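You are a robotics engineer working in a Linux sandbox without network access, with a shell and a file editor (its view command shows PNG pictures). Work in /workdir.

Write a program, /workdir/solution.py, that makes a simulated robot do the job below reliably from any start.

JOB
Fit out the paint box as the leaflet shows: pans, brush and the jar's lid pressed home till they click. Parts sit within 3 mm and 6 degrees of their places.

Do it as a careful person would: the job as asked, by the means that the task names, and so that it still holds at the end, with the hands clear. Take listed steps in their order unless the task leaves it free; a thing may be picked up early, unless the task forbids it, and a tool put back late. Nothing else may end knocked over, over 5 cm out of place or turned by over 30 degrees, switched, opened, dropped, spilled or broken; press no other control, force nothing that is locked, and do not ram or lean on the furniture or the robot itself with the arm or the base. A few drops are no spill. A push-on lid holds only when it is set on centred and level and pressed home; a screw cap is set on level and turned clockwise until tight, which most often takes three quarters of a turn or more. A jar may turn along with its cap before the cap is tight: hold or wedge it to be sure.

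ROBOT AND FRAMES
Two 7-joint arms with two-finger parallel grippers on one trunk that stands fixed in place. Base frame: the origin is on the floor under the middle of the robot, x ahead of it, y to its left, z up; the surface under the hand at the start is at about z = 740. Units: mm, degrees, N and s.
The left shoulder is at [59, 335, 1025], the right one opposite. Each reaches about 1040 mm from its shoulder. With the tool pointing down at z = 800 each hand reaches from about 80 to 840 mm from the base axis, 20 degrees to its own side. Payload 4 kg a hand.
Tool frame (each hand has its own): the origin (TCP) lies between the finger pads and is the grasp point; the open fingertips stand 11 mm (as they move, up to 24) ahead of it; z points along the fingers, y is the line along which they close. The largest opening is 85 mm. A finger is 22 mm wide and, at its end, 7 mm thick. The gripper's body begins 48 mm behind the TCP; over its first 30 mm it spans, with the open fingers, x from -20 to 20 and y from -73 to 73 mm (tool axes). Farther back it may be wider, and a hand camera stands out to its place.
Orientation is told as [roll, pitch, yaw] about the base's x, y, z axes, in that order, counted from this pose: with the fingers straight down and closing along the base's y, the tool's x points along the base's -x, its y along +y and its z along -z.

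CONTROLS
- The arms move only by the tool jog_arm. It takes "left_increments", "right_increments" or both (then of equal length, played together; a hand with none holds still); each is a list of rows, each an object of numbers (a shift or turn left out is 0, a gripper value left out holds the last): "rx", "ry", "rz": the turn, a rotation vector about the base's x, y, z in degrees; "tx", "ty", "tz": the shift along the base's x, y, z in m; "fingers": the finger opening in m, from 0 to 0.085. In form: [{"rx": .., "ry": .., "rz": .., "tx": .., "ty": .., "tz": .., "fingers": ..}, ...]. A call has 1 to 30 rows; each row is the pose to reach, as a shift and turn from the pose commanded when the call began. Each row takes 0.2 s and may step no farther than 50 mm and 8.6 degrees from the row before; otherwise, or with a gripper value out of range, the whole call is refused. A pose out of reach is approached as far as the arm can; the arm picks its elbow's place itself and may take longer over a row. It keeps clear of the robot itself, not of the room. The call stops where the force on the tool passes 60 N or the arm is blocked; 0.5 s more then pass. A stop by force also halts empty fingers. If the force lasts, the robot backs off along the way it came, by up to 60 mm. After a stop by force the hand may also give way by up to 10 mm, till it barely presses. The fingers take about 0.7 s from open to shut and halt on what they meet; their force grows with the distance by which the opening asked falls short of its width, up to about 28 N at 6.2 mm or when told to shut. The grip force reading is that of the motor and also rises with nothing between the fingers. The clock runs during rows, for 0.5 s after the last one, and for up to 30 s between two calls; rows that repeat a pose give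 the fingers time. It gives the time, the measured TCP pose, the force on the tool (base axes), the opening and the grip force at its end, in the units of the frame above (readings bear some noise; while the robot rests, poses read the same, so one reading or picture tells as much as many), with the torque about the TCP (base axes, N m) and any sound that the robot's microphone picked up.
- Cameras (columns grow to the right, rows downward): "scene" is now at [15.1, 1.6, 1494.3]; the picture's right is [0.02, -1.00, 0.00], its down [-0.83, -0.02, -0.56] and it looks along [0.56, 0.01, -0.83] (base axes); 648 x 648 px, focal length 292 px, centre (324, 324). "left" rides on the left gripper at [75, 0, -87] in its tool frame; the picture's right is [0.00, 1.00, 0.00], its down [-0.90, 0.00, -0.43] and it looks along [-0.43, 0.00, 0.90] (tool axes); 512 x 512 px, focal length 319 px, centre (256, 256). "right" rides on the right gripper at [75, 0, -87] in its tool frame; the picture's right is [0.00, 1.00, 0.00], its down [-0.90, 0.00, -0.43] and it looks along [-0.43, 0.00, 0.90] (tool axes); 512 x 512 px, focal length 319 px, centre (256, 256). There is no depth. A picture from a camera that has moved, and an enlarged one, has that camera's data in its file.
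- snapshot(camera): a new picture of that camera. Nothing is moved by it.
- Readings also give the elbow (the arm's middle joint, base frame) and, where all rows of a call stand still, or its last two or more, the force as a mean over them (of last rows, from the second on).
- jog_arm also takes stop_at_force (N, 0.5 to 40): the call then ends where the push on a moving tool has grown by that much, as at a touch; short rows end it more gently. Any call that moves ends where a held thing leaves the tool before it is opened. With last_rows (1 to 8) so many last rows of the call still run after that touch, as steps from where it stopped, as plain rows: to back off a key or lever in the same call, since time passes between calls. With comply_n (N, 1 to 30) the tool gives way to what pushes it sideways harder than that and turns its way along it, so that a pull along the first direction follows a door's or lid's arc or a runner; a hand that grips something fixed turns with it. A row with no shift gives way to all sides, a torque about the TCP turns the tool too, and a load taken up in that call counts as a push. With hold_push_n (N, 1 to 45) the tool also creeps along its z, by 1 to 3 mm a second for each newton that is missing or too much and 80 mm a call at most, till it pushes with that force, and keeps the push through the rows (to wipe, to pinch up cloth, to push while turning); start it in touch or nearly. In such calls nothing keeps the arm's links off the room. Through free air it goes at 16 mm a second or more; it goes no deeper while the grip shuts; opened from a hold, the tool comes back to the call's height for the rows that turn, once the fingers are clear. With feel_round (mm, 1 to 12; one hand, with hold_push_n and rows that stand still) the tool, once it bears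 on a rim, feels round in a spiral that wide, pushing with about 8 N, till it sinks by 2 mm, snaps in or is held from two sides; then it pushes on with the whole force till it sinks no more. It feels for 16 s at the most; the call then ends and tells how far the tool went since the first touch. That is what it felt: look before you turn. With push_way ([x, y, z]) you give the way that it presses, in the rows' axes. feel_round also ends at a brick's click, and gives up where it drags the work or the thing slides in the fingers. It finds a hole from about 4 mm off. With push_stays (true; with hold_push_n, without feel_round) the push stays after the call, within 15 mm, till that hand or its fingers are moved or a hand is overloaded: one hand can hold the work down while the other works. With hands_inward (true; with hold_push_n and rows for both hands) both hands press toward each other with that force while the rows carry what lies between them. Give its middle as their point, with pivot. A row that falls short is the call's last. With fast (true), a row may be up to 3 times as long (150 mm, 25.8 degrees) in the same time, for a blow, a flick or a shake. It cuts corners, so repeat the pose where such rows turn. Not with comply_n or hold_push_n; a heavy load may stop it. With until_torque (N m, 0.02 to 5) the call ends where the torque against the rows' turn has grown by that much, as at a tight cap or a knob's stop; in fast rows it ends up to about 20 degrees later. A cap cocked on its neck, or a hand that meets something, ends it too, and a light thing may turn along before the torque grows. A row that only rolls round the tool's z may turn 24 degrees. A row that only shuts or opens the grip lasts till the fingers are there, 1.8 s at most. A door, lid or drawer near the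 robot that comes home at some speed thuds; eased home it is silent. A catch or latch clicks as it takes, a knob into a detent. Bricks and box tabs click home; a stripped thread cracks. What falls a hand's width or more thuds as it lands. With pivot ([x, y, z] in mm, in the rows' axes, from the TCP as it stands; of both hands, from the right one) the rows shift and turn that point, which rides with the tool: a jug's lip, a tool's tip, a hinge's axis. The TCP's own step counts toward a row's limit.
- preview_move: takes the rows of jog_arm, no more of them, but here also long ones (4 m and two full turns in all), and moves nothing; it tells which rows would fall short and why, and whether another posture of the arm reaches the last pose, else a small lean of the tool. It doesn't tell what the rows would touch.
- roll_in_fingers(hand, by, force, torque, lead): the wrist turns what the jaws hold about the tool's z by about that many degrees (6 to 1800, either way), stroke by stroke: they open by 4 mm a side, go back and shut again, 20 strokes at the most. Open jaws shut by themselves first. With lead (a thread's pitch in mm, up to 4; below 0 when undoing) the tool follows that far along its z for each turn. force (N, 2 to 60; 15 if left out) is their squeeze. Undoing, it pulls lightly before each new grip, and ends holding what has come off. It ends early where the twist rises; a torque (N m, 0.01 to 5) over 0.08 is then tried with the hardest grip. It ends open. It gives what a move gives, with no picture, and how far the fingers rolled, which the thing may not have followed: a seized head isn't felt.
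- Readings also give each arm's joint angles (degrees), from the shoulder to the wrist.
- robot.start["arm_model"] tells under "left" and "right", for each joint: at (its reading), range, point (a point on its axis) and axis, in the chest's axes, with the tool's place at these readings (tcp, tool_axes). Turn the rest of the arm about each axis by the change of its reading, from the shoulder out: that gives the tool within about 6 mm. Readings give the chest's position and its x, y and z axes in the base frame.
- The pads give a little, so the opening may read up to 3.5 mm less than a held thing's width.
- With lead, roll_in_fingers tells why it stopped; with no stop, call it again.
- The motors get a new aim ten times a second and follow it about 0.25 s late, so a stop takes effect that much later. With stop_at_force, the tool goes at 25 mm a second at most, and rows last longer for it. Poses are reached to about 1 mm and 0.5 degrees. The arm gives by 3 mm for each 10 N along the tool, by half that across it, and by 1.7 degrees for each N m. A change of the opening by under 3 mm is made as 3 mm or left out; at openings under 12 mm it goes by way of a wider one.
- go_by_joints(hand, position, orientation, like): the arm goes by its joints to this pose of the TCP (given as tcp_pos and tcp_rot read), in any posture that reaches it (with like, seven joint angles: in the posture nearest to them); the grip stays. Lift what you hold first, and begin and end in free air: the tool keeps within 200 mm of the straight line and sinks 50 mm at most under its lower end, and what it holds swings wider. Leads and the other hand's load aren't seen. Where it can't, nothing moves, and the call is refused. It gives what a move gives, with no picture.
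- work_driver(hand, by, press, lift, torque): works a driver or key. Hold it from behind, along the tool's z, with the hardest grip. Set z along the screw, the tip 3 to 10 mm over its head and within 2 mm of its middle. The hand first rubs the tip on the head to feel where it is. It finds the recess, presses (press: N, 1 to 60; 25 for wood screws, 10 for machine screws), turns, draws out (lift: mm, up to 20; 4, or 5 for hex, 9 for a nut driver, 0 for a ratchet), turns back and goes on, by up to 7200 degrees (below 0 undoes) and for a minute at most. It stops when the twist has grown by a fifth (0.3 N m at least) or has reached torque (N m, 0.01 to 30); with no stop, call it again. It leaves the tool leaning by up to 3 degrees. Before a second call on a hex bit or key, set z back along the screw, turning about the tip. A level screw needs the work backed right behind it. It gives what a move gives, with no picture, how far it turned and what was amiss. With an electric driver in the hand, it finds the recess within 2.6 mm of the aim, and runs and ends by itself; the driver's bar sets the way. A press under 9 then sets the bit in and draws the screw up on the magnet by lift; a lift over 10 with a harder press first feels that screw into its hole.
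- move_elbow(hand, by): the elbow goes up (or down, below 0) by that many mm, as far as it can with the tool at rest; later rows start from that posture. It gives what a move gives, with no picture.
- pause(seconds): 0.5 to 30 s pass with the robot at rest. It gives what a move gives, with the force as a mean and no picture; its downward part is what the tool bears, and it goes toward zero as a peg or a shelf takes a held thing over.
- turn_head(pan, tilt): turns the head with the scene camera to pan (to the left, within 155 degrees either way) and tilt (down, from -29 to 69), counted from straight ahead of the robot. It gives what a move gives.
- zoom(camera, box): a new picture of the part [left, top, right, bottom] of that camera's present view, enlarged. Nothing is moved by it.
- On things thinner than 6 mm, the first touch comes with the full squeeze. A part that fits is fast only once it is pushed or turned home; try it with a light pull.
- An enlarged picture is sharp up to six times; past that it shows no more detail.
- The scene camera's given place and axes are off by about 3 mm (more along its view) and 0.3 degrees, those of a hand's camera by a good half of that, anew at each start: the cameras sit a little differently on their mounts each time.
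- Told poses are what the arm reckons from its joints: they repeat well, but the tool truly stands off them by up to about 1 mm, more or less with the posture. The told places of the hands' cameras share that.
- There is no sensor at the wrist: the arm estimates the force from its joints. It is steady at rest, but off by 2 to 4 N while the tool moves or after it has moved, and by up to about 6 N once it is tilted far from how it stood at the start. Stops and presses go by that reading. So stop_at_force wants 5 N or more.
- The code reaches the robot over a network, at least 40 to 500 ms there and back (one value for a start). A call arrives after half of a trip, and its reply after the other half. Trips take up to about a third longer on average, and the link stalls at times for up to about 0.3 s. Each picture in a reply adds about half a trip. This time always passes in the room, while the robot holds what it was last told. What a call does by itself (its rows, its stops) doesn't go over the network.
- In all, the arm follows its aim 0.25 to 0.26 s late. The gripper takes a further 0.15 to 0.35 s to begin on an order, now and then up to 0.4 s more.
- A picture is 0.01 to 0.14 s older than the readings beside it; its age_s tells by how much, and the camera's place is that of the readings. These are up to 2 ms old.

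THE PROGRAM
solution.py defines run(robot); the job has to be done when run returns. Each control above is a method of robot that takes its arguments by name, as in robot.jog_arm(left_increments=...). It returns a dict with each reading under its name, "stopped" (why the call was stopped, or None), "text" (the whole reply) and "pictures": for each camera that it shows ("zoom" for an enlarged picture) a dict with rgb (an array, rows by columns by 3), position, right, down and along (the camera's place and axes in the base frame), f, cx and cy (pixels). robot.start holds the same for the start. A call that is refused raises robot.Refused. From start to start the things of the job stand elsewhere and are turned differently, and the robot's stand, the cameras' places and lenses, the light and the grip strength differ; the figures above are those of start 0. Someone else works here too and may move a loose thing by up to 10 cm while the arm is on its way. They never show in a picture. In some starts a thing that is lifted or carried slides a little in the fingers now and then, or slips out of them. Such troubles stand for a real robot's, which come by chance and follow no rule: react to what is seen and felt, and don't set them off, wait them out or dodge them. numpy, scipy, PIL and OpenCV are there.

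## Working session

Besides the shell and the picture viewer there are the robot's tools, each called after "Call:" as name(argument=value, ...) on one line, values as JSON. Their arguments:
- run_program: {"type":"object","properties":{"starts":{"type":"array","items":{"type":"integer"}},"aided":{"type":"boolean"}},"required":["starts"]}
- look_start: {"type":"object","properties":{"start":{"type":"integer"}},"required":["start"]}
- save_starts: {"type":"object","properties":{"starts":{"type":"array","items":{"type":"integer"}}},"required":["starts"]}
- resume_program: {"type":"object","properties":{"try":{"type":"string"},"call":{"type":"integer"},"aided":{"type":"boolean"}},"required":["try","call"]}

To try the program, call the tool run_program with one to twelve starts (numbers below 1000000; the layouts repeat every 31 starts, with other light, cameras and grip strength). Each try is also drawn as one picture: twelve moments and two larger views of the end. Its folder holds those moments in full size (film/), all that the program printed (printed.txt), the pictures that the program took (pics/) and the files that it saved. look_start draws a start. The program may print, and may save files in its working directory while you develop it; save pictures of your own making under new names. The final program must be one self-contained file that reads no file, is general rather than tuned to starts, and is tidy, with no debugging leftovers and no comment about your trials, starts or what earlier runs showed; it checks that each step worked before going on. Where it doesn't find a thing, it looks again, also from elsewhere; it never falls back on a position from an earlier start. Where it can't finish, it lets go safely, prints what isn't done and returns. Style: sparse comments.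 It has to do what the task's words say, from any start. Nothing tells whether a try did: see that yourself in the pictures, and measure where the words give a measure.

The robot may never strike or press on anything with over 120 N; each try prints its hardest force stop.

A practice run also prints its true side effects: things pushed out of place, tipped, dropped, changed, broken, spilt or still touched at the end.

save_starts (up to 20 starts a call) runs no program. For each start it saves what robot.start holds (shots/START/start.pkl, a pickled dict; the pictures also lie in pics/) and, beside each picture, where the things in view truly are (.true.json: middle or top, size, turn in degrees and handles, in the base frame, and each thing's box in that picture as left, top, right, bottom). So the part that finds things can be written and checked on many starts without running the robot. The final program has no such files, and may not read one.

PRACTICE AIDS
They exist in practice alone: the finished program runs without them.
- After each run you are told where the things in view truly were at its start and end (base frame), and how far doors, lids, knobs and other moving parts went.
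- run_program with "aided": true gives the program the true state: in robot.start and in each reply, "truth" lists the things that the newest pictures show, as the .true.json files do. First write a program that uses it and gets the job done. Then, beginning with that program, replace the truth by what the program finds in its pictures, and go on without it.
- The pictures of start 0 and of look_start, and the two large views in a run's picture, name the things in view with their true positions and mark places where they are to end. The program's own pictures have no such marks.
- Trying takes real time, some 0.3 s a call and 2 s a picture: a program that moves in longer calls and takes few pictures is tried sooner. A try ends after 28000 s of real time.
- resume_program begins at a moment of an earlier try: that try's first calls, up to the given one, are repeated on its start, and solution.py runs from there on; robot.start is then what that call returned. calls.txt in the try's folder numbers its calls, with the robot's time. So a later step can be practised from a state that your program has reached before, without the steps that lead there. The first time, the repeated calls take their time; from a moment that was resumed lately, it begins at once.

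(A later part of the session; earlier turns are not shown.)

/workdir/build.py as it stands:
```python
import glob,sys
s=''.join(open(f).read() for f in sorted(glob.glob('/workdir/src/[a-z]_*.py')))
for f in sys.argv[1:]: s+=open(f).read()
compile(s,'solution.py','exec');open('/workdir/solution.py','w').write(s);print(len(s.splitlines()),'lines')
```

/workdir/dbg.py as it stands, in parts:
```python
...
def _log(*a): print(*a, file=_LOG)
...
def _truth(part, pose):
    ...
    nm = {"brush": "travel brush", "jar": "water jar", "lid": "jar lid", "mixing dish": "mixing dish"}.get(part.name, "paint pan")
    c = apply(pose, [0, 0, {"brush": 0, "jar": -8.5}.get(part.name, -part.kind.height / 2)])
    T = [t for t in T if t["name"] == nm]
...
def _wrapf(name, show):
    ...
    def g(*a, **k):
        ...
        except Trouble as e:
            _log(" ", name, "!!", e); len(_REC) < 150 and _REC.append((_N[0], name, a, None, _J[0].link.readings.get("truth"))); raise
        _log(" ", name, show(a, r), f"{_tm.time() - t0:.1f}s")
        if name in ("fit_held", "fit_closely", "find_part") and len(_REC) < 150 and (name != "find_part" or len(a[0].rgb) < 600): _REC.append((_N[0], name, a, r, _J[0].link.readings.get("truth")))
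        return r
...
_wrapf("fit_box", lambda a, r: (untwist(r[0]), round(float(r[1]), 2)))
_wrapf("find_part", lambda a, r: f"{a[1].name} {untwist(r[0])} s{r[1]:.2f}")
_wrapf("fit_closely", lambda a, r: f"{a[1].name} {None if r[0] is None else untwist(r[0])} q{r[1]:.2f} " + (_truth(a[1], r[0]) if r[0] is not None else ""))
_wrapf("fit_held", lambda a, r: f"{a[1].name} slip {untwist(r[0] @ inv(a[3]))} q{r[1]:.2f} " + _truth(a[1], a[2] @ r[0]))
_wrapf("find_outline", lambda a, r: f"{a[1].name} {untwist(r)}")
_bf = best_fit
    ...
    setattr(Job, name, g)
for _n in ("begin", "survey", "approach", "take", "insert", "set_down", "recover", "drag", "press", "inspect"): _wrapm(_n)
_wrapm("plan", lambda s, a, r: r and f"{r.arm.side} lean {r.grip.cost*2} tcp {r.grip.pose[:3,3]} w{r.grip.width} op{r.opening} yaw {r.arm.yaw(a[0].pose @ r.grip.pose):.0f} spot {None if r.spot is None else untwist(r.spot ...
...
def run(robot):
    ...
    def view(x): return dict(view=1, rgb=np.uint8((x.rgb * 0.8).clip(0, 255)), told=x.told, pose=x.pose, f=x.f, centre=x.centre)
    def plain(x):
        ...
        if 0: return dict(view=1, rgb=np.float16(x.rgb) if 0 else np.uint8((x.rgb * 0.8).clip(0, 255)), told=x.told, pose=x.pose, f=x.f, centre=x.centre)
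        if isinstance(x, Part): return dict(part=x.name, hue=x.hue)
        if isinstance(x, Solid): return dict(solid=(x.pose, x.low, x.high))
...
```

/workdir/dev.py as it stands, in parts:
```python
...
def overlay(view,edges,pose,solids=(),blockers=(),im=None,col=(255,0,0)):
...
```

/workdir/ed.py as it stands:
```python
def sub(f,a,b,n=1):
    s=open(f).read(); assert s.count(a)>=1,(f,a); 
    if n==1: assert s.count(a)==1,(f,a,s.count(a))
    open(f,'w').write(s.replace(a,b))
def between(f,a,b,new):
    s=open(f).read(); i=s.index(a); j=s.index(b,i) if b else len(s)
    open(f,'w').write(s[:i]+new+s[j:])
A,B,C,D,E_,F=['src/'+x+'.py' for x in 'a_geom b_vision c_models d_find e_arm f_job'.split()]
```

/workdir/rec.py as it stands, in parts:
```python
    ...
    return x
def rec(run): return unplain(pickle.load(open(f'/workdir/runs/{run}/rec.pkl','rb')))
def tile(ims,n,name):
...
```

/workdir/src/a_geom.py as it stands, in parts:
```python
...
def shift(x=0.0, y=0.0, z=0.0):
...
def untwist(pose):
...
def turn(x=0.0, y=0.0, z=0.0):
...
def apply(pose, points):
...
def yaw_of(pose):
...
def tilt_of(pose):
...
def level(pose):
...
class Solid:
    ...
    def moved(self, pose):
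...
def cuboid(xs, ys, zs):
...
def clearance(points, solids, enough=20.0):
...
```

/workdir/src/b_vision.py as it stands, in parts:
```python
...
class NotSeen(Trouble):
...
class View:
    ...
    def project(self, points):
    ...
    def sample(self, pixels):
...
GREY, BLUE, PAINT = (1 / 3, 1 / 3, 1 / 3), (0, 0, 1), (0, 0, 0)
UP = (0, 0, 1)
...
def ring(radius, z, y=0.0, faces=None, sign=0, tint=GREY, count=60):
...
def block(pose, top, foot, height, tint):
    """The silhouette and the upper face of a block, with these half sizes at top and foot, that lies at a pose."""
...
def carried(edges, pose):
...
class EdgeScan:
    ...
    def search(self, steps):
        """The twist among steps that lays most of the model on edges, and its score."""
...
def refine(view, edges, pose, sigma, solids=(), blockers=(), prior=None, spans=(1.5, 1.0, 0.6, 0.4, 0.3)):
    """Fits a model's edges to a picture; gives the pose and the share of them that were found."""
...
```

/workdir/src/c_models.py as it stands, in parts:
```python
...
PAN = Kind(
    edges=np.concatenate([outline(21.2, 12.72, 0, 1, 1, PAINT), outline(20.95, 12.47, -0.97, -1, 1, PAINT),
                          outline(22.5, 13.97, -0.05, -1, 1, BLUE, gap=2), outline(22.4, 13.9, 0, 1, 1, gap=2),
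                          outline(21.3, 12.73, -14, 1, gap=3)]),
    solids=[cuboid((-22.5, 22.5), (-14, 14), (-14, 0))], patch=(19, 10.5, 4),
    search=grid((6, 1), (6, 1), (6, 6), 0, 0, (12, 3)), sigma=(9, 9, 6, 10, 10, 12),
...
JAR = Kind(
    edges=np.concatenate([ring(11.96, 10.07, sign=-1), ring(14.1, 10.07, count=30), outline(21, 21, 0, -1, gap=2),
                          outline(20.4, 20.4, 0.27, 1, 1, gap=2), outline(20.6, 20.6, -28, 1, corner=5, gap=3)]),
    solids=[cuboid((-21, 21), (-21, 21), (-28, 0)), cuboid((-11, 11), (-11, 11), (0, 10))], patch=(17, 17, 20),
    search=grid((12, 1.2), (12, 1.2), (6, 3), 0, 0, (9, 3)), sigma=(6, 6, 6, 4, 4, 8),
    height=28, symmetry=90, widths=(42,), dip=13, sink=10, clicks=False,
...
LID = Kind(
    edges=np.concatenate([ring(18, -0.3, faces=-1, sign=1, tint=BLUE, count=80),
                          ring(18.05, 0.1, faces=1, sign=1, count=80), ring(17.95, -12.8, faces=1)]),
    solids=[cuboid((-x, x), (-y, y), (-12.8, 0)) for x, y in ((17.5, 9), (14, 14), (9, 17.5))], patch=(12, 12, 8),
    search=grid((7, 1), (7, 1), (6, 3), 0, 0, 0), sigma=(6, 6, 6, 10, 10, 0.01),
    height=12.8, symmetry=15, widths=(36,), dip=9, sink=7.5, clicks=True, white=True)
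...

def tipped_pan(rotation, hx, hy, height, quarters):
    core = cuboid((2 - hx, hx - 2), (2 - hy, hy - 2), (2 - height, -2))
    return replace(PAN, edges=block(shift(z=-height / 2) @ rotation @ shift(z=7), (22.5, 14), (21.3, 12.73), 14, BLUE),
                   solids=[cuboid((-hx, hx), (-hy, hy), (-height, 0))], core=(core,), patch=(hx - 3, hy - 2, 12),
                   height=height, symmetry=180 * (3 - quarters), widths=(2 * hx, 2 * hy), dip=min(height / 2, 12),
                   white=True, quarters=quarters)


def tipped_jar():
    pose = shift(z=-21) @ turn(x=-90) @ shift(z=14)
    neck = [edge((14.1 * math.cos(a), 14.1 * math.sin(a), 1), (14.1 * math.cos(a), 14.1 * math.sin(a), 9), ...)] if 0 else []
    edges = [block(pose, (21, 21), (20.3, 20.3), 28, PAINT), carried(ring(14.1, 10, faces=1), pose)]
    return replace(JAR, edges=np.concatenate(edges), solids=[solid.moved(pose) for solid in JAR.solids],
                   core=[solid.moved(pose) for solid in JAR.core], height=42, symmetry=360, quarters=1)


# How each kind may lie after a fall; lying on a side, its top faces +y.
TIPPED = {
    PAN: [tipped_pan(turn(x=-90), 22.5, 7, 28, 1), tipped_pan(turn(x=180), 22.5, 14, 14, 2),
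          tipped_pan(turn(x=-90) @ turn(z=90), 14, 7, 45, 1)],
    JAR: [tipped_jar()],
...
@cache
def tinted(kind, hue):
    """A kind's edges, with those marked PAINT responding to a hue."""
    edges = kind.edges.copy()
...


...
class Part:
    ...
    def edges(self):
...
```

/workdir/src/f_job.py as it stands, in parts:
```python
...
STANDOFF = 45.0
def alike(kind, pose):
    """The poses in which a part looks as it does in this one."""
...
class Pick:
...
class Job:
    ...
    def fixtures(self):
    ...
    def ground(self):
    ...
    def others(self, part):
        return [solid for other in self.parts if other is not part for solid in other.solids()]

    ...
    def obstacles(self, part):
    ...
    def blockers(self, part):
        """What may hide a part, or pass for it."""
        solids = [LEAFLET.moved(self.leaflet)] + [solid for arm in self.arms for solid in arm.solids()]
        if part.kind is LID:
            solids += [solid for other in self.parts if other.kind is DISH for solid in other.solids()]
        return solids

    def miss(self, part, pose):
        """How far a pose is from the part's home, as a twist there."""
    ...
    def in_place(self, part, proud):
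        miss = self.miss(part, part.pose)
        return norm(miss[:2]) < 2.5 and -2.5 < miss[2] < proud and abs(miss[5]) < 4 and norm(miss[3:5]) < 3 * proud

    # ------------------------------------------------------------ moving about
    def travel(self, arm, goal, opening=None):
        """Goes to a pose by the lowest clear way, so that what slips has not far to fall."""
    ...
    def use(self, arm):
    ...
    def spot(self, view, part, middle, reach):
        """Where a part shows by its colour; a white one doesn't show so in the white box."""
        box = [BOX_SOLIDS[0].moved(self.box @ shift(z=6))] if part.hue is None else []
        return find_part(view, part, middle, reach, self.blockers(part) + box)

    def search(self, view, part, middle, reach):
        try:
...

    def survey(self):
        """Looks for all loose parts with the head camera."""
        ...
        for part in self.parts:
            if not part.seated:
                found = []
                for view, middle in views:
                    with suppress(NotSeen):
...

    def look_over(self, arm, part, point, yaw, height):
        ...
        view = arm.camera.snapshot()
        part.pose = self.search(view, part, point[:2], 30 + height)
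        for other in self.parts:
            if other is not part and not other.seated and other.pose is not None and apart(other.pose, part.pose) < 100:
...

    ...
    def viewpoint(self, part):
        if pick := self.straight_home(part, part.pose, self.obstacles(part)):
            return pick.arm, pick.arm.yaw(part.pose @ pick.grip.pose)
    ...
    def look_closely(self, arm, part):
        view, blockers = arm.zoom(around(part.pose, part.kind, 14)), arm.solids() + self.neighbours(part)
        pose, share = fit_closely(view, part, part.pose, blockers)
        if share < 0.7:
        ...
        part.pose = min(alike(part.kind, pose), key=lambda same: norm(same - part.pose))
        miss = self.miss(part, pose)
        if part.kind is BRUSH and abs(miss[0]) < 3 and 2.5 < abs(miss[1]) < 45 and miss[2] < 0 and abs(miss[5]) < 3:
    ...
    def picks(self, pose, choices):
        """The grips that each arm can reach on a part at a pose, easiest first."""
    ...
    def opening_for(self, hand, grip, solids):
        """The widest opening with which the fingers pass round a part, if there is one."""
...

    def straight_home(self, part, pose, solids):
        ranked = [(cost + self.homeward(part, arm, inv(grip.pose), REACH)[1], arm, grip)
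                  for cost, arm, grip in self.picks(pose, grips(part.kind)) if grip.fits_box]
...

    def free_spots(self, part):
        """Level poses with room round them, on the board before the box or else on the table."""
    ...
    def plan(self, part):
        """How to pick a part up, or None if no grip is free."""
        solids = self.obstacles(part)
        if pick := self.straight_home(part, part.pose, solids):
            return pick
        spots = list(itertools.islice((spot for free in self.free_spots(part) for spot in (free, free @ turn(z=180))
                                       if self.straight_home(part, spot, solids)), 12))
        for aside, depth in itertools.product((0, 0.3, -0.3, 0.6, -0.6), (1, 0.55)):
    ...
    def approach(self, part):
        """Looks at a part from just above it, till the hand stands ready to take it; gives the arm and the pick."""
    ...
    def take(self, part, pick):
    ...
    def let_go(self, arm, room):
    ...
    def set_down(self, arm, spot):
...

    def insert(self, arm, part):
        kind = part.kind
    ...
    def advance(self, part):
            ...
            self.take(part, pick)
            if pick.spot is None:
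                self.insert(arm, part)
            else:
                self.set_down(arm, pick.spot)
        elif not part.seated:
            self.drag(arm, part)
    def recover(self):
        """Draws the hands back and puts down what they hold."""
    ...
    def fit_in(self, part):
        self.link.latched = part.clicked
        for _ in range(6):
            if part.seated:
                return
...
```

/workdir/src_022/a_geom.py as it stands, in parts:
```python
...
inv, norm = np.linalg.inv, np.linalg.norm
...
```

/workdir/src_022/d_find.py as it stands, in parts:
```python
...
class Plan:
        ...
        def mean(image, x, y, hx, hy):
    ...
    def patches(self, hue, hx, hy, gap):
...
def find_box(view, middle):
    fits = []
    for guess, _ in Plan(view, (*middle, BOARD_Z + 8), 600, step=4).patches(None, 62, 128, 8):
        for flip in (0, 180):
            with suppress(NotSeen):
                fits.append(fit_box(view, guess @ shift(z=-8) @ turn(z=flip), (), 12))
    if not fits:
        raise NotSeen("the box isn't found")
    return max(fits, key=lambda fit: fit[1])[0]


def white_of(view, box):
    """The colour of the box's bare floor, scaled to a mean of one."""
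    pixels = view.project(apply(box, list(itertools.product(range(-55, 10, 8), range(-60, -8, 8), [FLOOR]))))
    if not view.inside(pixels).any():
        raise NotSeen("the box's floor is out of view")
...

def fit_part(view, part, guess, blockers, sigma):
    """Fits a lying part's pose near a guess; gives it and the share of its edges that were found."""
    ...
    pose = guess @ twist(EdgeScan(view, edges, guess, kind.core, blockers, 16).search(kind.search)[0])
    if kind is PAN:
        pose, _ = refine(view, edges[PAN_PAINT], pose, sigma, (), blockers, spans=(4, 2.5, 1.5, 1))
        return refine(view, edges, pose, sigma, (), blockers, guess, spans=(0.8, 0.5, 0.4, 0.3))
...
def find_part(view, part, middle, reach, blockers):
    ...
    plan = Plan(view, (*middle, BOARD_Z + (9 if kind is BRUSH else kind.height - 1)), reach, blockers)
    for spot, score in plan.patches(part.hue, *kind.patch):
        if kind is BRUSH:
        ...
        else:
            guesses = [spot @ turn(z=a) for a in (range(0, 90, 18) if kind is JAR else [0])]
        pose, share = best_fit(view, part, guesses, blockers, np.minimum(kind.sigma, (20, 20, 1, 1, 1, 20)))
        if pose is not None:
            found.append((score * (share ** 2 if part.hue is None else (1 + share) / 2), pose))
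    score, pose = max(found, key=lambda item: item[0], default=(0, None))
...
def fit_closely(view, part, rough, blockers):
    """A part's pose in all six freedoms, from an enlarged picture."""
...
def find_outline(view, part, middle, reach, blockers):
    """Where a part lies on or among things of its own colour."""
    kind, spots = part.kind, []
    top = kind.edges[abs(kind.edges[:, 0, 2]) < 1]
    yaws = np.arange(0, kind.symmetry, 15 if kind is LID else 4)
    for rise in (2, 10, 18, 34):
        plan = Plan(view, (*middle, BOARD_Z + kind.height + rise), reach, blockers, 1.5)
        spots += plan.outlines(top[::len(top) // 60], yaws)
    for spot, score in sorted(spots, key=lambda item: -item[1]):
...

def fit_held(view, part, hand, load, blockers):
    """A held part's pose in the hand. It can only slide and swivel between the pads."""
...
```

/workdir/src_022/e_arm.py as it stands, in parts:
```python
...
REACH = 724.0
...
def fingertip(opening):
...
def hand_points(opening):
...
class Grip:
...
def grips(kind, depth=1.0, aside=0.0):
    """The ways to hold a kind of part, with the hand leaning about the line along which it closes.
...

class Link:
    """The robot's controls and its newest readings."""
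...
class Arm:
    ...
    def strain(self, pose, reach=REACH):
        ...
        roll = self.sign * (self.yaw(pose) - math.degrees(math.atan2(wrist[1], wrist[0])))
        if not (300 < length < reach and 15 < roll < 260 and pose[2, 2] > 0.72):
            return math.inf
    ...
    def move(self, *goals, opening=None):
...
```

```bash
cd /workdir; export OMP_NUM_THREADS=1; python3 - <<'E'
from ed import *
between(C, "def tipped_pan(", "@cache\ndef tinted", '''def tipped_pan(rotation, hx, hy, height, quarters):
    return replace(PAN, edges=block(shift(z=-height / 2) @ rotation @ shift(z=7), (22.5, 14), (21.3, 12.73), 14, BLUE),
                   solids=[cuboid((-hx, hx), (-hy, hy), (-height, 0))], patch=(hx - 3, hy - 2, 12),
                   height=height, symmetry=360 // quarters, widths=(2 * hx, 2 * hy), dip=min(height / 2, 12),
                   core=(cuboid((2 - hx, hx - 2), (2 - hy, hy - 2), (2 - height, -2)),), white=True, quarters=quarters)


# How parts may lie after a fall. On its side, a part's top faces +y.
ON_SIDE = shift(0, 14, -21) @ turn(x=-90)
TIPPED = {
    PAN: [tipped_pan(turn(x=-90), 22.5, 7, 28, 1), tipped_pan(turn(x=180), 22.5, 14, 14, 2),
          tipped_pan(turn(x=-90) @ turn(z=90), 14, 7, 45, 1)],
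    JAR: [replace(JAR, edges=np.concatenate([block(ON_SIDE, (21, 21), (20.3, 20.3), 28, PAINT),
                                             carried(ring(14.1, 10, faces=1), ON_SIDE)]),
                  solids=[cuboid((-21, 21), (-14, 14), (-42, 0)), cuboid((-11, 11), (14, 24), (-32, -10))],
                  height=42, symmetry=360, core=tuple(solid.moved(ON_SIDE) for solid in JAR.core), quarters=1)]}
LID_UPSIDE_DOWN, LID_HOLLOW = replace(LID, quarters=2), ring(14.7, 0, sign=-1)


''')
sub(D, '''def fit_part(view, part, guess, blockers, sigma):''', '''def coloured(view, pose, y, z):
    """Whether a picture shows a colour along the x of a pose, at this y and z."""
    colour = np.median(view.sample(view.project(apply(pose, [[(x, y, z) for x in range(-8, 9)]])))[0], axis=0)
    return np.ptp(colour) > 0.3 * colour.max()


def fit_part(view, part, guess, blockers, sigma):''')
sub(D, '''    if kind is PAN:
        pose, _ = refine(''', '''    if part.tipped and kind.white and coloured(view, pose, 0, 0):
        raise NotSeen("that is another part")
    if kind is PAN:
        pose, _ = refine(''')
sub(D, "plan.patches(part.hue, *kind.patch)", "plan.patches(None if kind.white else part.hue, *kind.patch)")
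sub(D, "for a in (range(0, 90, 18) if kind is JAR else [0])]", "for a in (range(0, kind.symmetry, 18) if part.upright is JAR else [0])]")
sub(D, "share ** 2 if part.hue is None else", "share ** 2 if kind.white else")
sub(D, '''    top = kind.edges[abs(kind.edges[:, 0, 2]) < 1]
    yaws = np.arange(0, kind.symmetry, 15 if kind is LID else 4)''', '''    top = kind.edges[abs(kind.edges[:, 0, 2]) < 1.5]
    yaws = [0] if part.upright is LID else np.arange(0, 180, 4)''')
sub(D, "top[::len(top) // 60]", "top[::max(1, len(top) // 60)]")
sub(D, '''def fit_held(view''', '''def tell_way_up(view, part):
    """Settles what a fitted outline leaves open: if the lid is upside down, and where a tipped pan has its paint."""
    if part.upright is LID:
        part.tipped = LID_UPSIDE_DOWN if refine(view, LID_HOLLOW, part.pose, [0.3] * 6)[1] > 0.5 else None
    elif part.upright is PAN and part.kind.quarters == 1:
        facing = part.pose @ turn(z=180 * (apply(inv(part.pose), view.eye)[1] < 0))
        part.pose = facing @ turn(z=0 if coloured(view, facing, 6, -part.kind.height / 2) else 180)


def fit_held(view''')
sub(E_, "pose[2, 2] > 0.72", "pose[2, 2] > 0.7")
sub(E_, '''class Link:''', '''def rolling_hand(half_width, half_height, grip_width):
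    """The hand, about a block's middle, that can roll it a quarter turn about x with its fingertips off the ground."""
    tips = shift(0, max(9.8 - half_width, -7), max(9.8 - half_height, -7))
    return tips @ turn(z=90) @ turn(y=45) @ shift(z=fingertip(grip_width))


class Link:''')

sub(F, "for other in self.parts if other is not part for solid in other.solids()]", "for other in self.parts if other.name != part.name for solid in other.solids()]") if 0 else None
sub(F, "        if part.kind is LID:\n            solids +=", "        if part.upright is LID:\n            solids +=")
sub(F, '''        miss = self.miss(part, part.pose)
        return norm(miss[:2]) < 2.5 and -2.5 < miss[2] < proud and abs(miss[5]) < 4 and norm(miss[3:5]) < 3 * proud''',
'''        miss = self.miss(part, part.pose)
        return (not part.tipped and norm(miss[:2]) < 2.5 and -2.5 < miss[2] < proud
                and abs(miss[5]) < 4 and norm(miss[3:5]) < 3 * proud)''')
sub(F, "if part.hue is None else []", "if part.kind.white else []")
between(F, "    def search(self, view", "    def survey(self)", '''    def sightings(self, view, part, middle, reach):
        """Copies of a part as it seems to lie in a picture, the likelier first."""
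        trials = [replace(part, tipped=kind) for kind in (None, *TIPPED.get(part.upright, ()))]
        for trial in trials:
            with suppress(NotSeen):
                yield replace(trial, pose=self.spot(view, trial, middle, reach)[0])
        for trial in trials:
            if trial.kind.white:
                with suppress(NotSeen):
                    yield replace(trial, pose=find_outline(view, trial, middle, min(reach, 200), self.blockers(trial)))

''')
sub(F, '''            if not part.seated:
                found = []
''', '''            if not part.seated:
                part.tipped, found = None, []
''')
sub(F, '''        part.pose = self.search(view, part, point[:2], 30 + height)
''', '''        if not (seen := next(self.sightings(view, part, point[:2], 30 + height), None)):
            raise NotSeen(f"{part.name} isn't seen")
        part.tipped, part.pose = seen.tipped, seen.pose
''')
between(F, "        pose, share = fit_closely(view, part, part.pose, blockers)", "        miss = self.miss(part, pose)", '''        fits = []
        for trial in itertools.chain([part], self.sightings(view, part, part.pose[:2, 3], 100)):
            fits.append((*fit_closely(view, trial, trial.pose, blockers), trial.tipped))
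            if fits[-1][1] > 0.7 or len(fits) == 2 and not fits[-1][2] and fits[-1][1] > 0.6:
                break
        pose, share, tipped = max(fits, key=lambda fit: fit[1])
        if share < 0.6:
            if part.tipped:
                part.pose = None
            raise NotSeen(f"{part.name} isn't where it was")
        part.tipped = tipped
        part.pose = min(alike(part.kind, pose), key=lambda same: norm(same - part.pose))
        tell_way_up(view, part)
''')
sub(F, '''    def straight_home(self, part, pose, solids):
        ranked''', '''    def straight_home(self, part, pose, solids):
        ranked''')
sub(F, '''    def free_spots(self, part):''', '''    def for_rolling(self, part, pose, solids):
        """The pick with which a tipped part can be rolled upright on open ground."""
        kind, found = part.kind, []
        skin = np.concatenate([solid.skin(10) for solid in part.solids(pose)])
        if tilt_of(pose) > 9 or clearance(skin, self.fixtures() + self.others(part)) < 12:
            return None
        middle, hand = shift(z=-kind.height / 2), rolling_hand(kind.solids[0].high[1], kind.height / 2, kind.widths[0])
        for arm, same in itertools.product(self.arms, alike(kind, level(pose))):
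            hands = [same @ middle @ turn(x=angle) @ hand for angle in (0, 45, 90)]
            hands[1:] = [shift(z=rise) @ later for rise, later in zip((8, kind.solids[0].high[1] - kind.height / 2), hands[1:])]
            cost = sum(arm.strain(each @ shift(z=z), REACH + z / 4) for each in hands for z in (0, STANDOFF))
            if cost < 20:
                found.append((cost + norm((hands[0] - arm.pose)[:3]) / 200, arm, hands))
        for _, arm, hands in sorted(found, key=lambda item: item[0]):
            grip = Grip(inv(pose) @ hands[0], kind.widths[0], 0, False)
            if opening := min(self.opening_for(each, grip, solids) or 0 for each in hands):
                return Pick(arm, grip, opening)

    def direct(self, part, pose, solids):
        """The pick that takes a part on from a pose with no change of grip."""
        return (self.for_rolling if part.tipped else self.straight_home)(part, pose, solids)

    def free_spots(self, part):''')
sub(F, "        if pick := self.straight_home(part, part.pose, solids):", "        if pick := self.direct(part, part.pose, solids):")
sub(F, "if self.straight_home(part, spot, solids)), 12))", "if self.direct(part, spot, solids)), 12))")
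sub(F, "        if pick := self.straight_home(part, part.pose, self.obstacles(part)):", "        if not part.tipped and (pick := self.straight_home(part, part.pose, self.obstacles(part))):")
sub(F, '''    def insert(self, arm, part):''', '''    def stand_up(self, arm, part):
        """Rolls a held part that has tipped over, in quarter turns with a new grip for each."""
        kind, width = part.kind, part.kind.widths[0]
        wide, high = kind.solids[0].high[1], kind.height / 2
        middle = shift(*part.pose[:3, 3]) @ shift(z=-high) @ turn(z=yaw_of(arm.pose) - 90)
        for quarter in range(kind.quarters):
            hand = rolling_hand(wide, high, width)
            if quarter:
                arm.fingers(width + 10)
                arm.move(middle @ shift(z=4) @ turn(x=45) @ hand, middle @ hand)
                arm.fingers(0)
            raised = middle @ shift(z=math.hypot(wide, high) - high + 6)
            arm.move(*[raised @ turn(x=angle) @ hand for angle in (0, 30, 60, 90)])
            middle, wide, high = middle @ shift(z=wide - high), high, wide
            arm.feel(middle @ shift(z=-8) @ turn(x=90) @ hand, 5)
        self.let_go(arm, 10)
        part.tipped, part.pose = None, middle @ shift(z=high)

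    def insert(self, arm, part):''')
sub(F, '''            if pick.spot is None:
                self.insert(arm, part)
            else:
                self.set_down(arm, pick.spot)
''', '''            if pick.spot is not None:
                self.set_down(arm, pick.spot)
            elif part.tipped:
                self.stand_up(arm, part)
            else:
                self.insert(arm, part)
''')
sub(F, "        for _ in range(6):\n            if part.seated:", "        for _ in range(8):\n            if part.seated:")
E
sed -i 's/"drag", "press", "inspect")/"drag", "press", "inspect", "stand_up")/' dbg.py
python3 - <<'E'
import sys; sys.path.insert(0,'/workdir')
from ed import *
sub('dbg.py', '''_wrapf("find_part", lambda a, r: f"{a[1].name} {untwist(r[0])} s{r[1]:.2f}")''', '''def _nm(p): return p.name + (f" T{p.kind.height:.0f}" if p.tipped else "")
_wrapf("find_part", lambda a, r: f"{_nm(a[1])} {untwist(r[0])} s{r[1]:.2f}")''')
sub('dbg.py', '''_wrapf("fit_closely", lambda a, r: f"{a[1].name} ''', '''_wrapf("fit_closely", lambda a, r: f"{_nm(a[1])} ''')
sub('dbg.py', '''_wrapf("find_outline", lambda a, r: f"{a[1].name} {untwist(r)}")''', '''_wrapf("find_outline", lambda a, r: f"{_nm(a[1])} {untwist(r)}")
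_wrapf("tell_way_up", lambda a, r: f"{_nm(a[1])} {yaw_of(a[1].pose):.0f}" if a[1].tipped else "")''')
sub('dbg.py', '''{"brush": 0, "jar": -8.5}.get(part.name, -part.kind.height / 2)''', '''-part.kind.height / 2 if part.tipped else {"brush": 0, "jar": -8.5}.get(part.name, -part.kind.height / 2)''')
sub('dbg.py', '''return dict(part=x.name, hue=x.hue)''', '''return dict(part=x.name, hue=x.hue, height=x.kind.height, tipped=bool(x.tipped))''')
sub('dbg.py', '''(_N[0], name, a, r, _J[0]''', '''(_N[0], name, tuple(replace(x) if isinstance(x, Part) else x for x in a), r, _J[0]''')
E
python3 - <<'E'
from rec import *
import time
# lid hollow and whiteness on recorded close looks
for r in ('021_start75','021_start60','021_start38','021_start54','023_start119','023_start106','023_start107','023_start115'):
    o=[]
    for x in rec(r):
        if x[1]=='fit_closely' and x[2][1].name=='lid' and x[3][1]>.6 and len(x[2][0].rgb)and x[2][0].f>500:
            v=x[2][0];p=x[3][0]
            o.append([round(refine(v,ring(R,0,sign=-1),p,[.3]*6)[1],2).item() for R in (14.2,14.5,14.7,15)])
    print(r,o)
E
```

```text
021_start75 [[0.0, 0.0, 0.0, 0.0], [0.34, 0.34, 0.51, 0.36], [0.35, 0.36, 0.46, 0.6], [0.27, 0.35, 0.43, 0.45], [0.36, 0.39, 0.39, 0.6], [0.4, 0.35, 0.45, 0.62]]
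021_start60 [[0.0, 0.0, 0.0, 0.0], [0.33, 0.36, 0.4, 0.51], [0.3, 0.31, 0.36, 0.42], [0.33, 0.37, 0.44, 0.43], [0.32, 0.35, 0.38, 0.46], [0.27, 0.38, 0.37, 0.47]]
021_start38 [[0.0, 0.0, 0.0, 0.0], [0.0, 0.02, 0.0, 0.0], [0.0, 0.04, 0.05, 0.06]]
021_start54 [[0.0, 0.0, 0.0, 0.0], [0.0, 0.0, 0.01, 0.0], [0.0, 0.0, 0.0, 0.0], [0.0, 0.0, 0.0, 0.1]]
023_start119 [[0.06, 0.02, 0.04, 0.03], [0.07, 0.06, 0.04, 0.07], [0.08, 0.07, 0.09, 0.2]]
023_start106 [[0.0, 0.0, 0.0, 0.0], [0.0, 0.0, 0.0, 0.01]]
023_start107 [[0.02, 0.02, 0.03, 0.02], [0.02, 0.03, 0.05, 0.14]]
023_start115 [[0.04, 0.02, 0.04, 0.05], [0.1, 0.06, 0.07, 0.06]]
```

```bash
cd /workdir; export OMP_NUM_THREADS=1; python3 - <<'E'
from rec import *
ims=[]
for r in ('021_start75','021_start60','021_start38','021_start54','023_start119','023_start107','023_start115','020_start1','020_start12'):
    o=[]
    for x in rec(r):
        if x[1]=='fit_closely' and x[2][1].name=='lid' and x[3][1]>.6 and x[2][0].f>500:
            v=x[2][0];p=x[3][0]
            g=[v.sample(v.project(apply(p,ring(R,0)[None,:,0])))[0].mean(1) for R in (16.5,13)]
            o.append(round(float(np.median(g[1]/g[0])),2))
            if r in('021_start75','021_start60') and len(o)in(2,3) or r=='023_start119' and len(o)in(1,3): ims.append(overlay(v,ring(14.7,0),p))
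    print(r,o)
tile(ims,3,'v/m.png')
E
```

```text
021_start75 [1.01, 0.56, 0.51, 0.52, 0.49, 0.48]
021_start60 [1.01, 0.61, 0.51, 0.5, 0.51, 0.51]
021_start38 [1.0, 0.98, 1.0]
021_start54 [1.0, 0.98, 1.0, 0.99]
023_start119 [1.01, 1.0, 0.98]
023_start107 [1.0, 1.0]
023_start115 [1.0, 0.99]Traceback (most recent call last):
  File "<stdin>", line 5, in <module>
  File "/workdir/rec.py", line 10, in rec
    def rec(run): return unplain(pickle.load(open(f'/workdir/runs/{run}/rec.pkl','rb')))
                                             ~~~~^^^^^^^^^^^^^^^^^^^^^^^^^^^^^^^^^^^^^
FileNotFoundError: [Errno 2] No such file or directory: '/workdir/runs/020_start1/rec.pkl'
```

View /workdir/v/m.png

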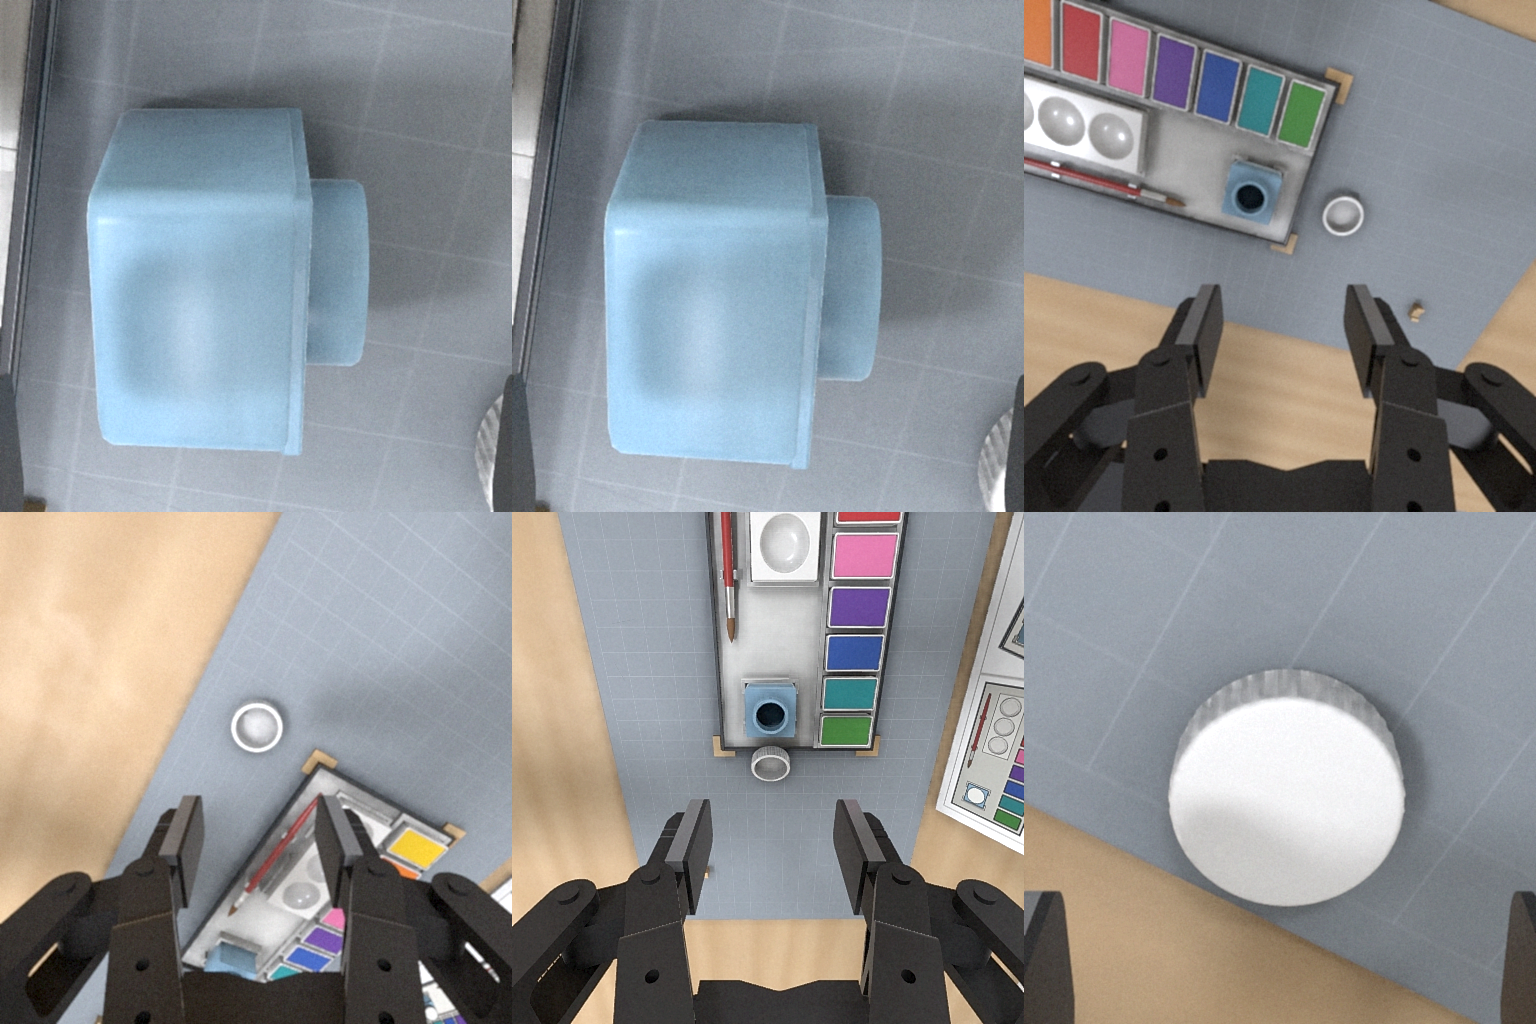

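```bash
cd /workdir; export OMP_NUM_THREADS=1; python3 - <<'E'
from ed import *
sub(C, "LID_UPSIDE_DOWN, LID_HOLLOW = replace(LID, quarters=2), ring(14.7, 0, sign=-1)", "LID_UPSIDE_DOWN = replace(LID, quarters=2)")
sub(D, "        part.tipped = LID_UPSIDE_DOWN if refine(view, LID_HOLLOW, part.pose, [0.3] * 6)[1] > 0.5 else None\n",
"""        rim, within = view.sample(view.project(apply(part.pose, [ring(r, 0)[:, 0] for r in (16.5, 13)]))).mean(2)
        part.tipped = LID_UPSIDE_DOWN if np.median(within / (rim + 1)) < 0.8 else None
""")
E
cat > tip.py <<'E'


# ---- practice only: tip parts over before they are fitted
import random as _rd
_fit_in = Job.fit_in; _tipped = set(); _gave = set()
def _blind(self, part, pick):
    self.use(pick.arm); self.travel(pick.arm, part.pose @ pick.grip.pose @ shift(z=STANDOFF), pick.opening); self.take(part, pick)
def _tip(self, part, how, inbox, R):
    self.approach(part)
    K = part.upright
    if how == "end":
        part.pose = part.pose @ turn(z=90); part.tipped = replace(K, quarters=1, solids=[cuboid((-14, 14), (-22.5, 22.5), (-14, 0))], widths=(28, 45), edges=carried(K.edges, turn(z=-90)))
    else: part.tipped = replace(K, quarters=2 if how == "over" else 1)
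    for _ in range(3):
        pick = self.plan(part); _blind(self, part, pick)
        if pick.spot is None: self.stand_up(pick.arm, part); break
        self.set_down(pick.arm, pick.spot)
    arm = pick.arm
    part.tipped = LID_UPSIDE_DOWN if K is LID else TIPPED[K][dict(side=0, over=1, end=2)[how]]
    part.pose = part.pose @ turn(z=180)
    solids = self.obstacles(part)
    for _, arm, grip in self.picks(part.pose, [g for g in grips(part.kind) if g.cost == 0]):
        if op := self.opening_for(part.pose @ grip.pose, grip, solids): break
    _blind(self, part, Pick(arm, grip, op))
    for _ in range(200):
        x, y = (R.uniform(-70, 70), R.uniform(-135, 135)) if inbox else (R.uniform(-170, 130), R.uniform(-330, 330))
        goal = self.box @ shift(x, y, part.kind.height) @ turn(z=R.uniform(0, 360))
        skin = np.concatenate([s.skin(5) for s in part.solids(goal)])
        if not inbox and clearance(skin, self.fixtures() + self.others(part)) < 3: continue
        z = next(z for z in range(2, 80) if clearance(skin + (0, 0, z), solids) > 2)
        hand = shift(z=z) @ goal @ inv(arm.load)
        if arm.strain(hand @ shift(z=20)) < 4 and clearance(apply(hand, hand_points(grip.width + 14)), solids) > 2: break
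    self.travel(arm, shift(z=20) @ hand); arm.move(hand)
    _log("DROP", part.name, how, "box" if inbox else "board", untwist(shift(z=z) @ goal))
    self.let_go(arm, 14)
    part.tipped = None; part.pose = shift(R.uniform(-25, 25), R.uniform(-25, 25)) @ part.pose
def _dfit(self, part):
    if part.name in _gave: return
    R = _rd.Random(hash((tuple(np.round(self.arms[0].camera.whole.eye, 1)), len(_tipped))))
    if part.name not in _tipped and part.upright in (PAN, JAR, LID):
        _tipped.add(part.name)
        how = "side" if part.upright is JAR else "over" if part.upright is LID else ["side", "over", "side", "end"][len(_tipped) % 4]
        if TIP(part):
            try: _tip(self, part, how, R.random() < INBOX, R)
            except Trouble as e:
                print("TIP FAILED", part.name, e); _log("TIP FAILED", e)
                with suppress(Trouble): self.recover()
                part.tipped = None
    try: _fit_in(self, part)
    except Trouble as e: print("GAVE UP", e); _log("GAVE UP", part.name); _gave.add(part.name); part.pose = None
Job.fit_in = _dfit
TIP, INBOX = (lambda part: True), 0
_locate = Job.locate
def _dlocate(self, part):
    try: return _locate(self, part)
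    except NotSeen: print("GAVE UP (lost)", part.name); _log("GAVE UP lost", part.name); _gave.add(part.name); part.seated = "lost"; part.pose = None; raise
Job.locate = _dlocate
Job.inspect = lambda self: None
E
python3 build.py dbg.py tip.py; sed -i 's/len(_REC) < 150/len(_REC) < 300/g' dbg.py; python3 build.py dbg.py tip.py
```

```text
1622 lines
1622 lines
```

Call:
run_program(starts=[2,14], aided=true)

```text
start 2: the program ran to its end; ended at 2665 s after 783 calls; force stops 0; side effects: none; picture: runs/024_start2/film.png
truly, at the start (base frame, mm): mixing dish middle [760.0, -370.0, 754.0], turned -87.0 degrees; water jar middle [636.0, -255.0, 765.0], turned -84.0 degrees; paint pan middle [654.0, 164.0, 753.0], turned 178.0 degrees; paint pan middle [718.0, 161.0, 753.0], turned -96.0 degrees; paint pan middle [489.0, 385.0, 747.0], turned 179.0 degrees; paint pan middle [718.0, 285.0, 753.0], turned -90.0 degrees; paint pan middle [624.0, 395.0, 747.0], turned 46.0 degrees; paint pan middle [470.0, 218.0, 753.0], turned 73.0 degrees; paint pan middle [738.0, 221.0, 753.0], turned 134.0 degrees; paint pan middle [481.0, 329.0, 753.0], turned 81.0 degrees; jar lid middle [674.0, -346.0, 752.0], turned 120.0 degrees; travel brush middle [537.0, -300.0, 758.0], turned -90.0 degrees; paint parts board middle [623.0, -40.0, 749.0], turned -90.0 degrees; paint box middle [643.0, -40.0, 753.0], turned -90.0 degrees; teal stitched napkin middle [586.0, 552.0, 741.0], its own corners [[718.0, 430.0, 741.0], [709.0, 674.0, 742.0], [463.0, 668.0, 741.0], [471.0, 424.0, 743.0]], 100% lying open
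truly, at the end (base frame, mm): mixing dish middle [628.0, 22.0, 758.0], turned -90.0 degrees; water jar middle [593.0, -313.0, 767.0], turned -106.0 degrees; paint pan middle [685.0, 76.0, 757.0], turned 90.0 degrees; paint pan middle [685.0, 43.0, 758.0], turned -89.0 degrees; paint pan middle [523.0, -43.0, 753.0], turned -4.0 degrees; paint pan middle [685.0, -23.0, 758.0], turned -90.0 degrees; paint pan middle [685.0, -56.0, 758.0], turned -90.0 degrees; paint pan middle [685.0, -89.0, 758.0], turned 90.0 degrees; paint pan middle [685.0, -122.0, 757.0], turned -90.0 degrees; paint pan middle [524.0, 107.0, 760.0], turned 169.0 degrees; jar lid middle [514.0, 50.0, 752.0], turned 102.0 degrees; travel brush middle [586.0, -1.0, 758.0], turned -90.0 degrees; teal stitched napkin middle [586.0, 552.0, 741.0], its own corners [[718.0, 430.0, 741.0], [709.0, 674.0, 742.0], [463.0, 668.0, 741.0], [471.0, 424.0, 743.0]], 100% lying open
pan 2: no steady grip on pan 2 is found
pan 2: no steady grip on pan 2 is found
pan 3: pan 3 isn't where it was
pan 3: pan 3 isn't where it was
pan 3: pan 3 isn't between the fingers as it should be
pan 3: no steady grip on pan 3 is found
pan 3: pan 3 isn't where it was
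pan 3: no steady grip on pan 3 is found
pan 3: no steady grip on pan 3 is found
GAVE UP pan 3 can't be fitted
TIP FAILED pan 4 pan 4 isn't between the fingers as it should be
TIP FAILED pan 5 pan 5 isn't between the fingers as it should be
TIP FAILED pan 7 pan 7 isn't between the fingers as it should be
pan 8: no steady grip on pan 8 is found
pan 8: the fingertips don't meet pan 8
pan 8: the left hand finds no clear way
pan 8: the left hand finds no clear way
pan 8: the left hand finds no clear way
pan 8: the left hand finds no clear way
pan 8: the left hand finds no clear way
pan 8: the left hand finds no clear way
GAVE UP pan 8 can't be fitted
jar: jar isn't where it was
jar: jar isn't where it was
jar: jar isn't where it was
jar: jar isn't where it was
jar: jar isn't where it was
jar: jar isn't where it was
jar: jar isn't where it was
jar: jar isn't where it was
GAVE UP jar can't be fitted
TIP FAILED lid the part slipped out of the fingers
lid: the part slipped out of the fingers
lid: the part slipped out of the fingers
lid: the part slipped out of the fingers
lid: the part slipped out of the fingers
lid: the part slipped out of the fingers
lid: the part slipped out of the fingers
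lid: lid meets nothing at its place
GAVE UP lid can't be fitted
Not done: pan 3, pan 8, jar, lid
calls 783 t 2664.8

start 14: the program ran to its end; ended at 3760 s after 940 calls; force stops 0; side effects: none; picture: runs/024_start14/film.png
truly, at the start (base frame, mm): mixing dish middle [730.0, -367.0, 754.0], turned 129.0 degrees; water jar middle [628.0, -255.0, 765.0], turned -80.0 degrees; paint pan middle [646.0, 156.0, 753.0], turned -80.0 degrees; paint pan middle [756.0, 71.0, 753.0], turned 32.0 degrees; paint pan middle [465.0, 150.0, 753.0], turned -54.0 degrees; paint pan middle [741.0, 354.0, 751.0], turned 63.0 degrees; paint pan middle [560.0, 234.0, 753.0], turned 118.0 degrees; paint pan middle [657.0, 247.0, 753.0], turned -57.0 degrees; paint pan middle [776.0, 266.0, 753.0], turned -88.0 degrees; paint pan middle [638.0, 354.0, 751.0], turned -176.0 degrees; jar lid middle [592.0, -361.0, 752.0], turned -162.0 degrees; travel brush middle [537.0, -300.0, 758.0], turned -90.0 degrees; paint parts board middle [623.0, -40.0, 749.0], turned -90.0 degrees; paint box middle [643.0, -40.0, 753.0], turned -90.0 degrees
truly, at the end (base frame, mm): mixing dish middle [627.0, 23.0, 758.0], turned 90.0 degrees; water jar middle [474.0, -84.0, 767.0], turned 156.0 degrees; paint pan middle [685.0, 77.0, 757.0], turned -90.0 degrees; paint pan middle [685.0, 43.0, 758.0], turned -90.0 degrees; paint pan middle [472.0, -15.0, 753.0], turned 126.0 degrees; paint pan middle [685.0, -23.0, 758.0], turned 90.0 degrees; paint pan middle [685.0, -56.0, 758.0], turned 90.0 degrees; paint pan middle [517.0, 11.0, 753.0], turned -35.0 degrees; paint pan middle [514.0, 73.0, 753.0], turned 178.0 degrees; paint pan middle [685.0, -154.0, 758.0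], turned 90.0 degrees; jar lid middle [516.0, -99.0, 752.0], turned -155.0 degrees; travel brush middle [586.0, -1.0, 758.0], turned -90.0 degrees; teal stitched napkin middle [586.0, 552.0, 741.0], its own corners [[718.0, 431.0, 741.0], [709.0, 675.0, 742.0], [462.0, 668.0, 741.0], [471.0, 424.0, 743.0]], 100% lying open
pan 2: no steady grip on pan 2 is found
pan 2: the fingers met something above pan 2
pan 2: no steady grip on pan 2 is found
pan 2: no steady grip on pan 2 is found
pan 3: no steady grip on pan 3 is found
pan 3: pan 3 isn't where it was
pan 3: pan 3 isn't where it was
pan 3: pan 3 isn't between the fingers as it should be
pan 3: pan 3 isn't where it was
pan 3: no steady grip on pan 3 is found
pan 3: no steady grip on pan 3 is found
GAVE UP pan 3 can't be fitted
TIP FAILED pan 4 the left arm didn't get there (out of reach)
pan 4: pan 4 isn't where it was
TIP FAILED pan 6 pan 6 isn't between the fingers as it should be
pan 6: the fingers met something above pan 6
pan 6: the fingers met something above pan 6
pan 6: the fingers met something above pan 6
pan 6: the fingers met something above pan 6
pan 6: the fingers met something above pan 6
pan 6: the fingers met something above pan 6
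pan 6: the fingers met something above pan 6
pan 6: the fingers met something above pan 6
GAVE UP pan 6 can't be fitted
pan 7: pan 7 isn't where it was
pan 7: pan 7 isn't where it was
pan 7: no steady grip on pan 7 is found
pan 7: no steady grip on pan 7 is found
pan 7: pan 7 isn't where it was
pan 7: no steady grip on pan 7 is found
pan 7: pan 7 isn't where it was
GAVE UP pan 7 can't be fitted
TIP FAILED pan 8 pan 8 isn't between the fingers as it should be
jar: jar isn't where it was
jar: jar isn't where it was
jar: no steady grip on jar is found
jar: no steady grip on jar is found
jar: jar isn't where it was
jar: jar isn't where it was
jar: jar isn't where it was
GAVE UP jar can't be fitted
TIP FAILED lid the part slipped out of the fingers
lid: the part slipped out of the fingers
lid: lid meets nothing at its place
lid: lid meets nothing at its place
lid: the fingers met something above lid
lid: the fingers met something above lid
lid: the fingers met something above lid
lid: the fingers met something above lid
GAVE UP lid can't be fitted
Not done: pan 3, pan 6, pan 7, jar, lid
calls 940 t 3760.2
```

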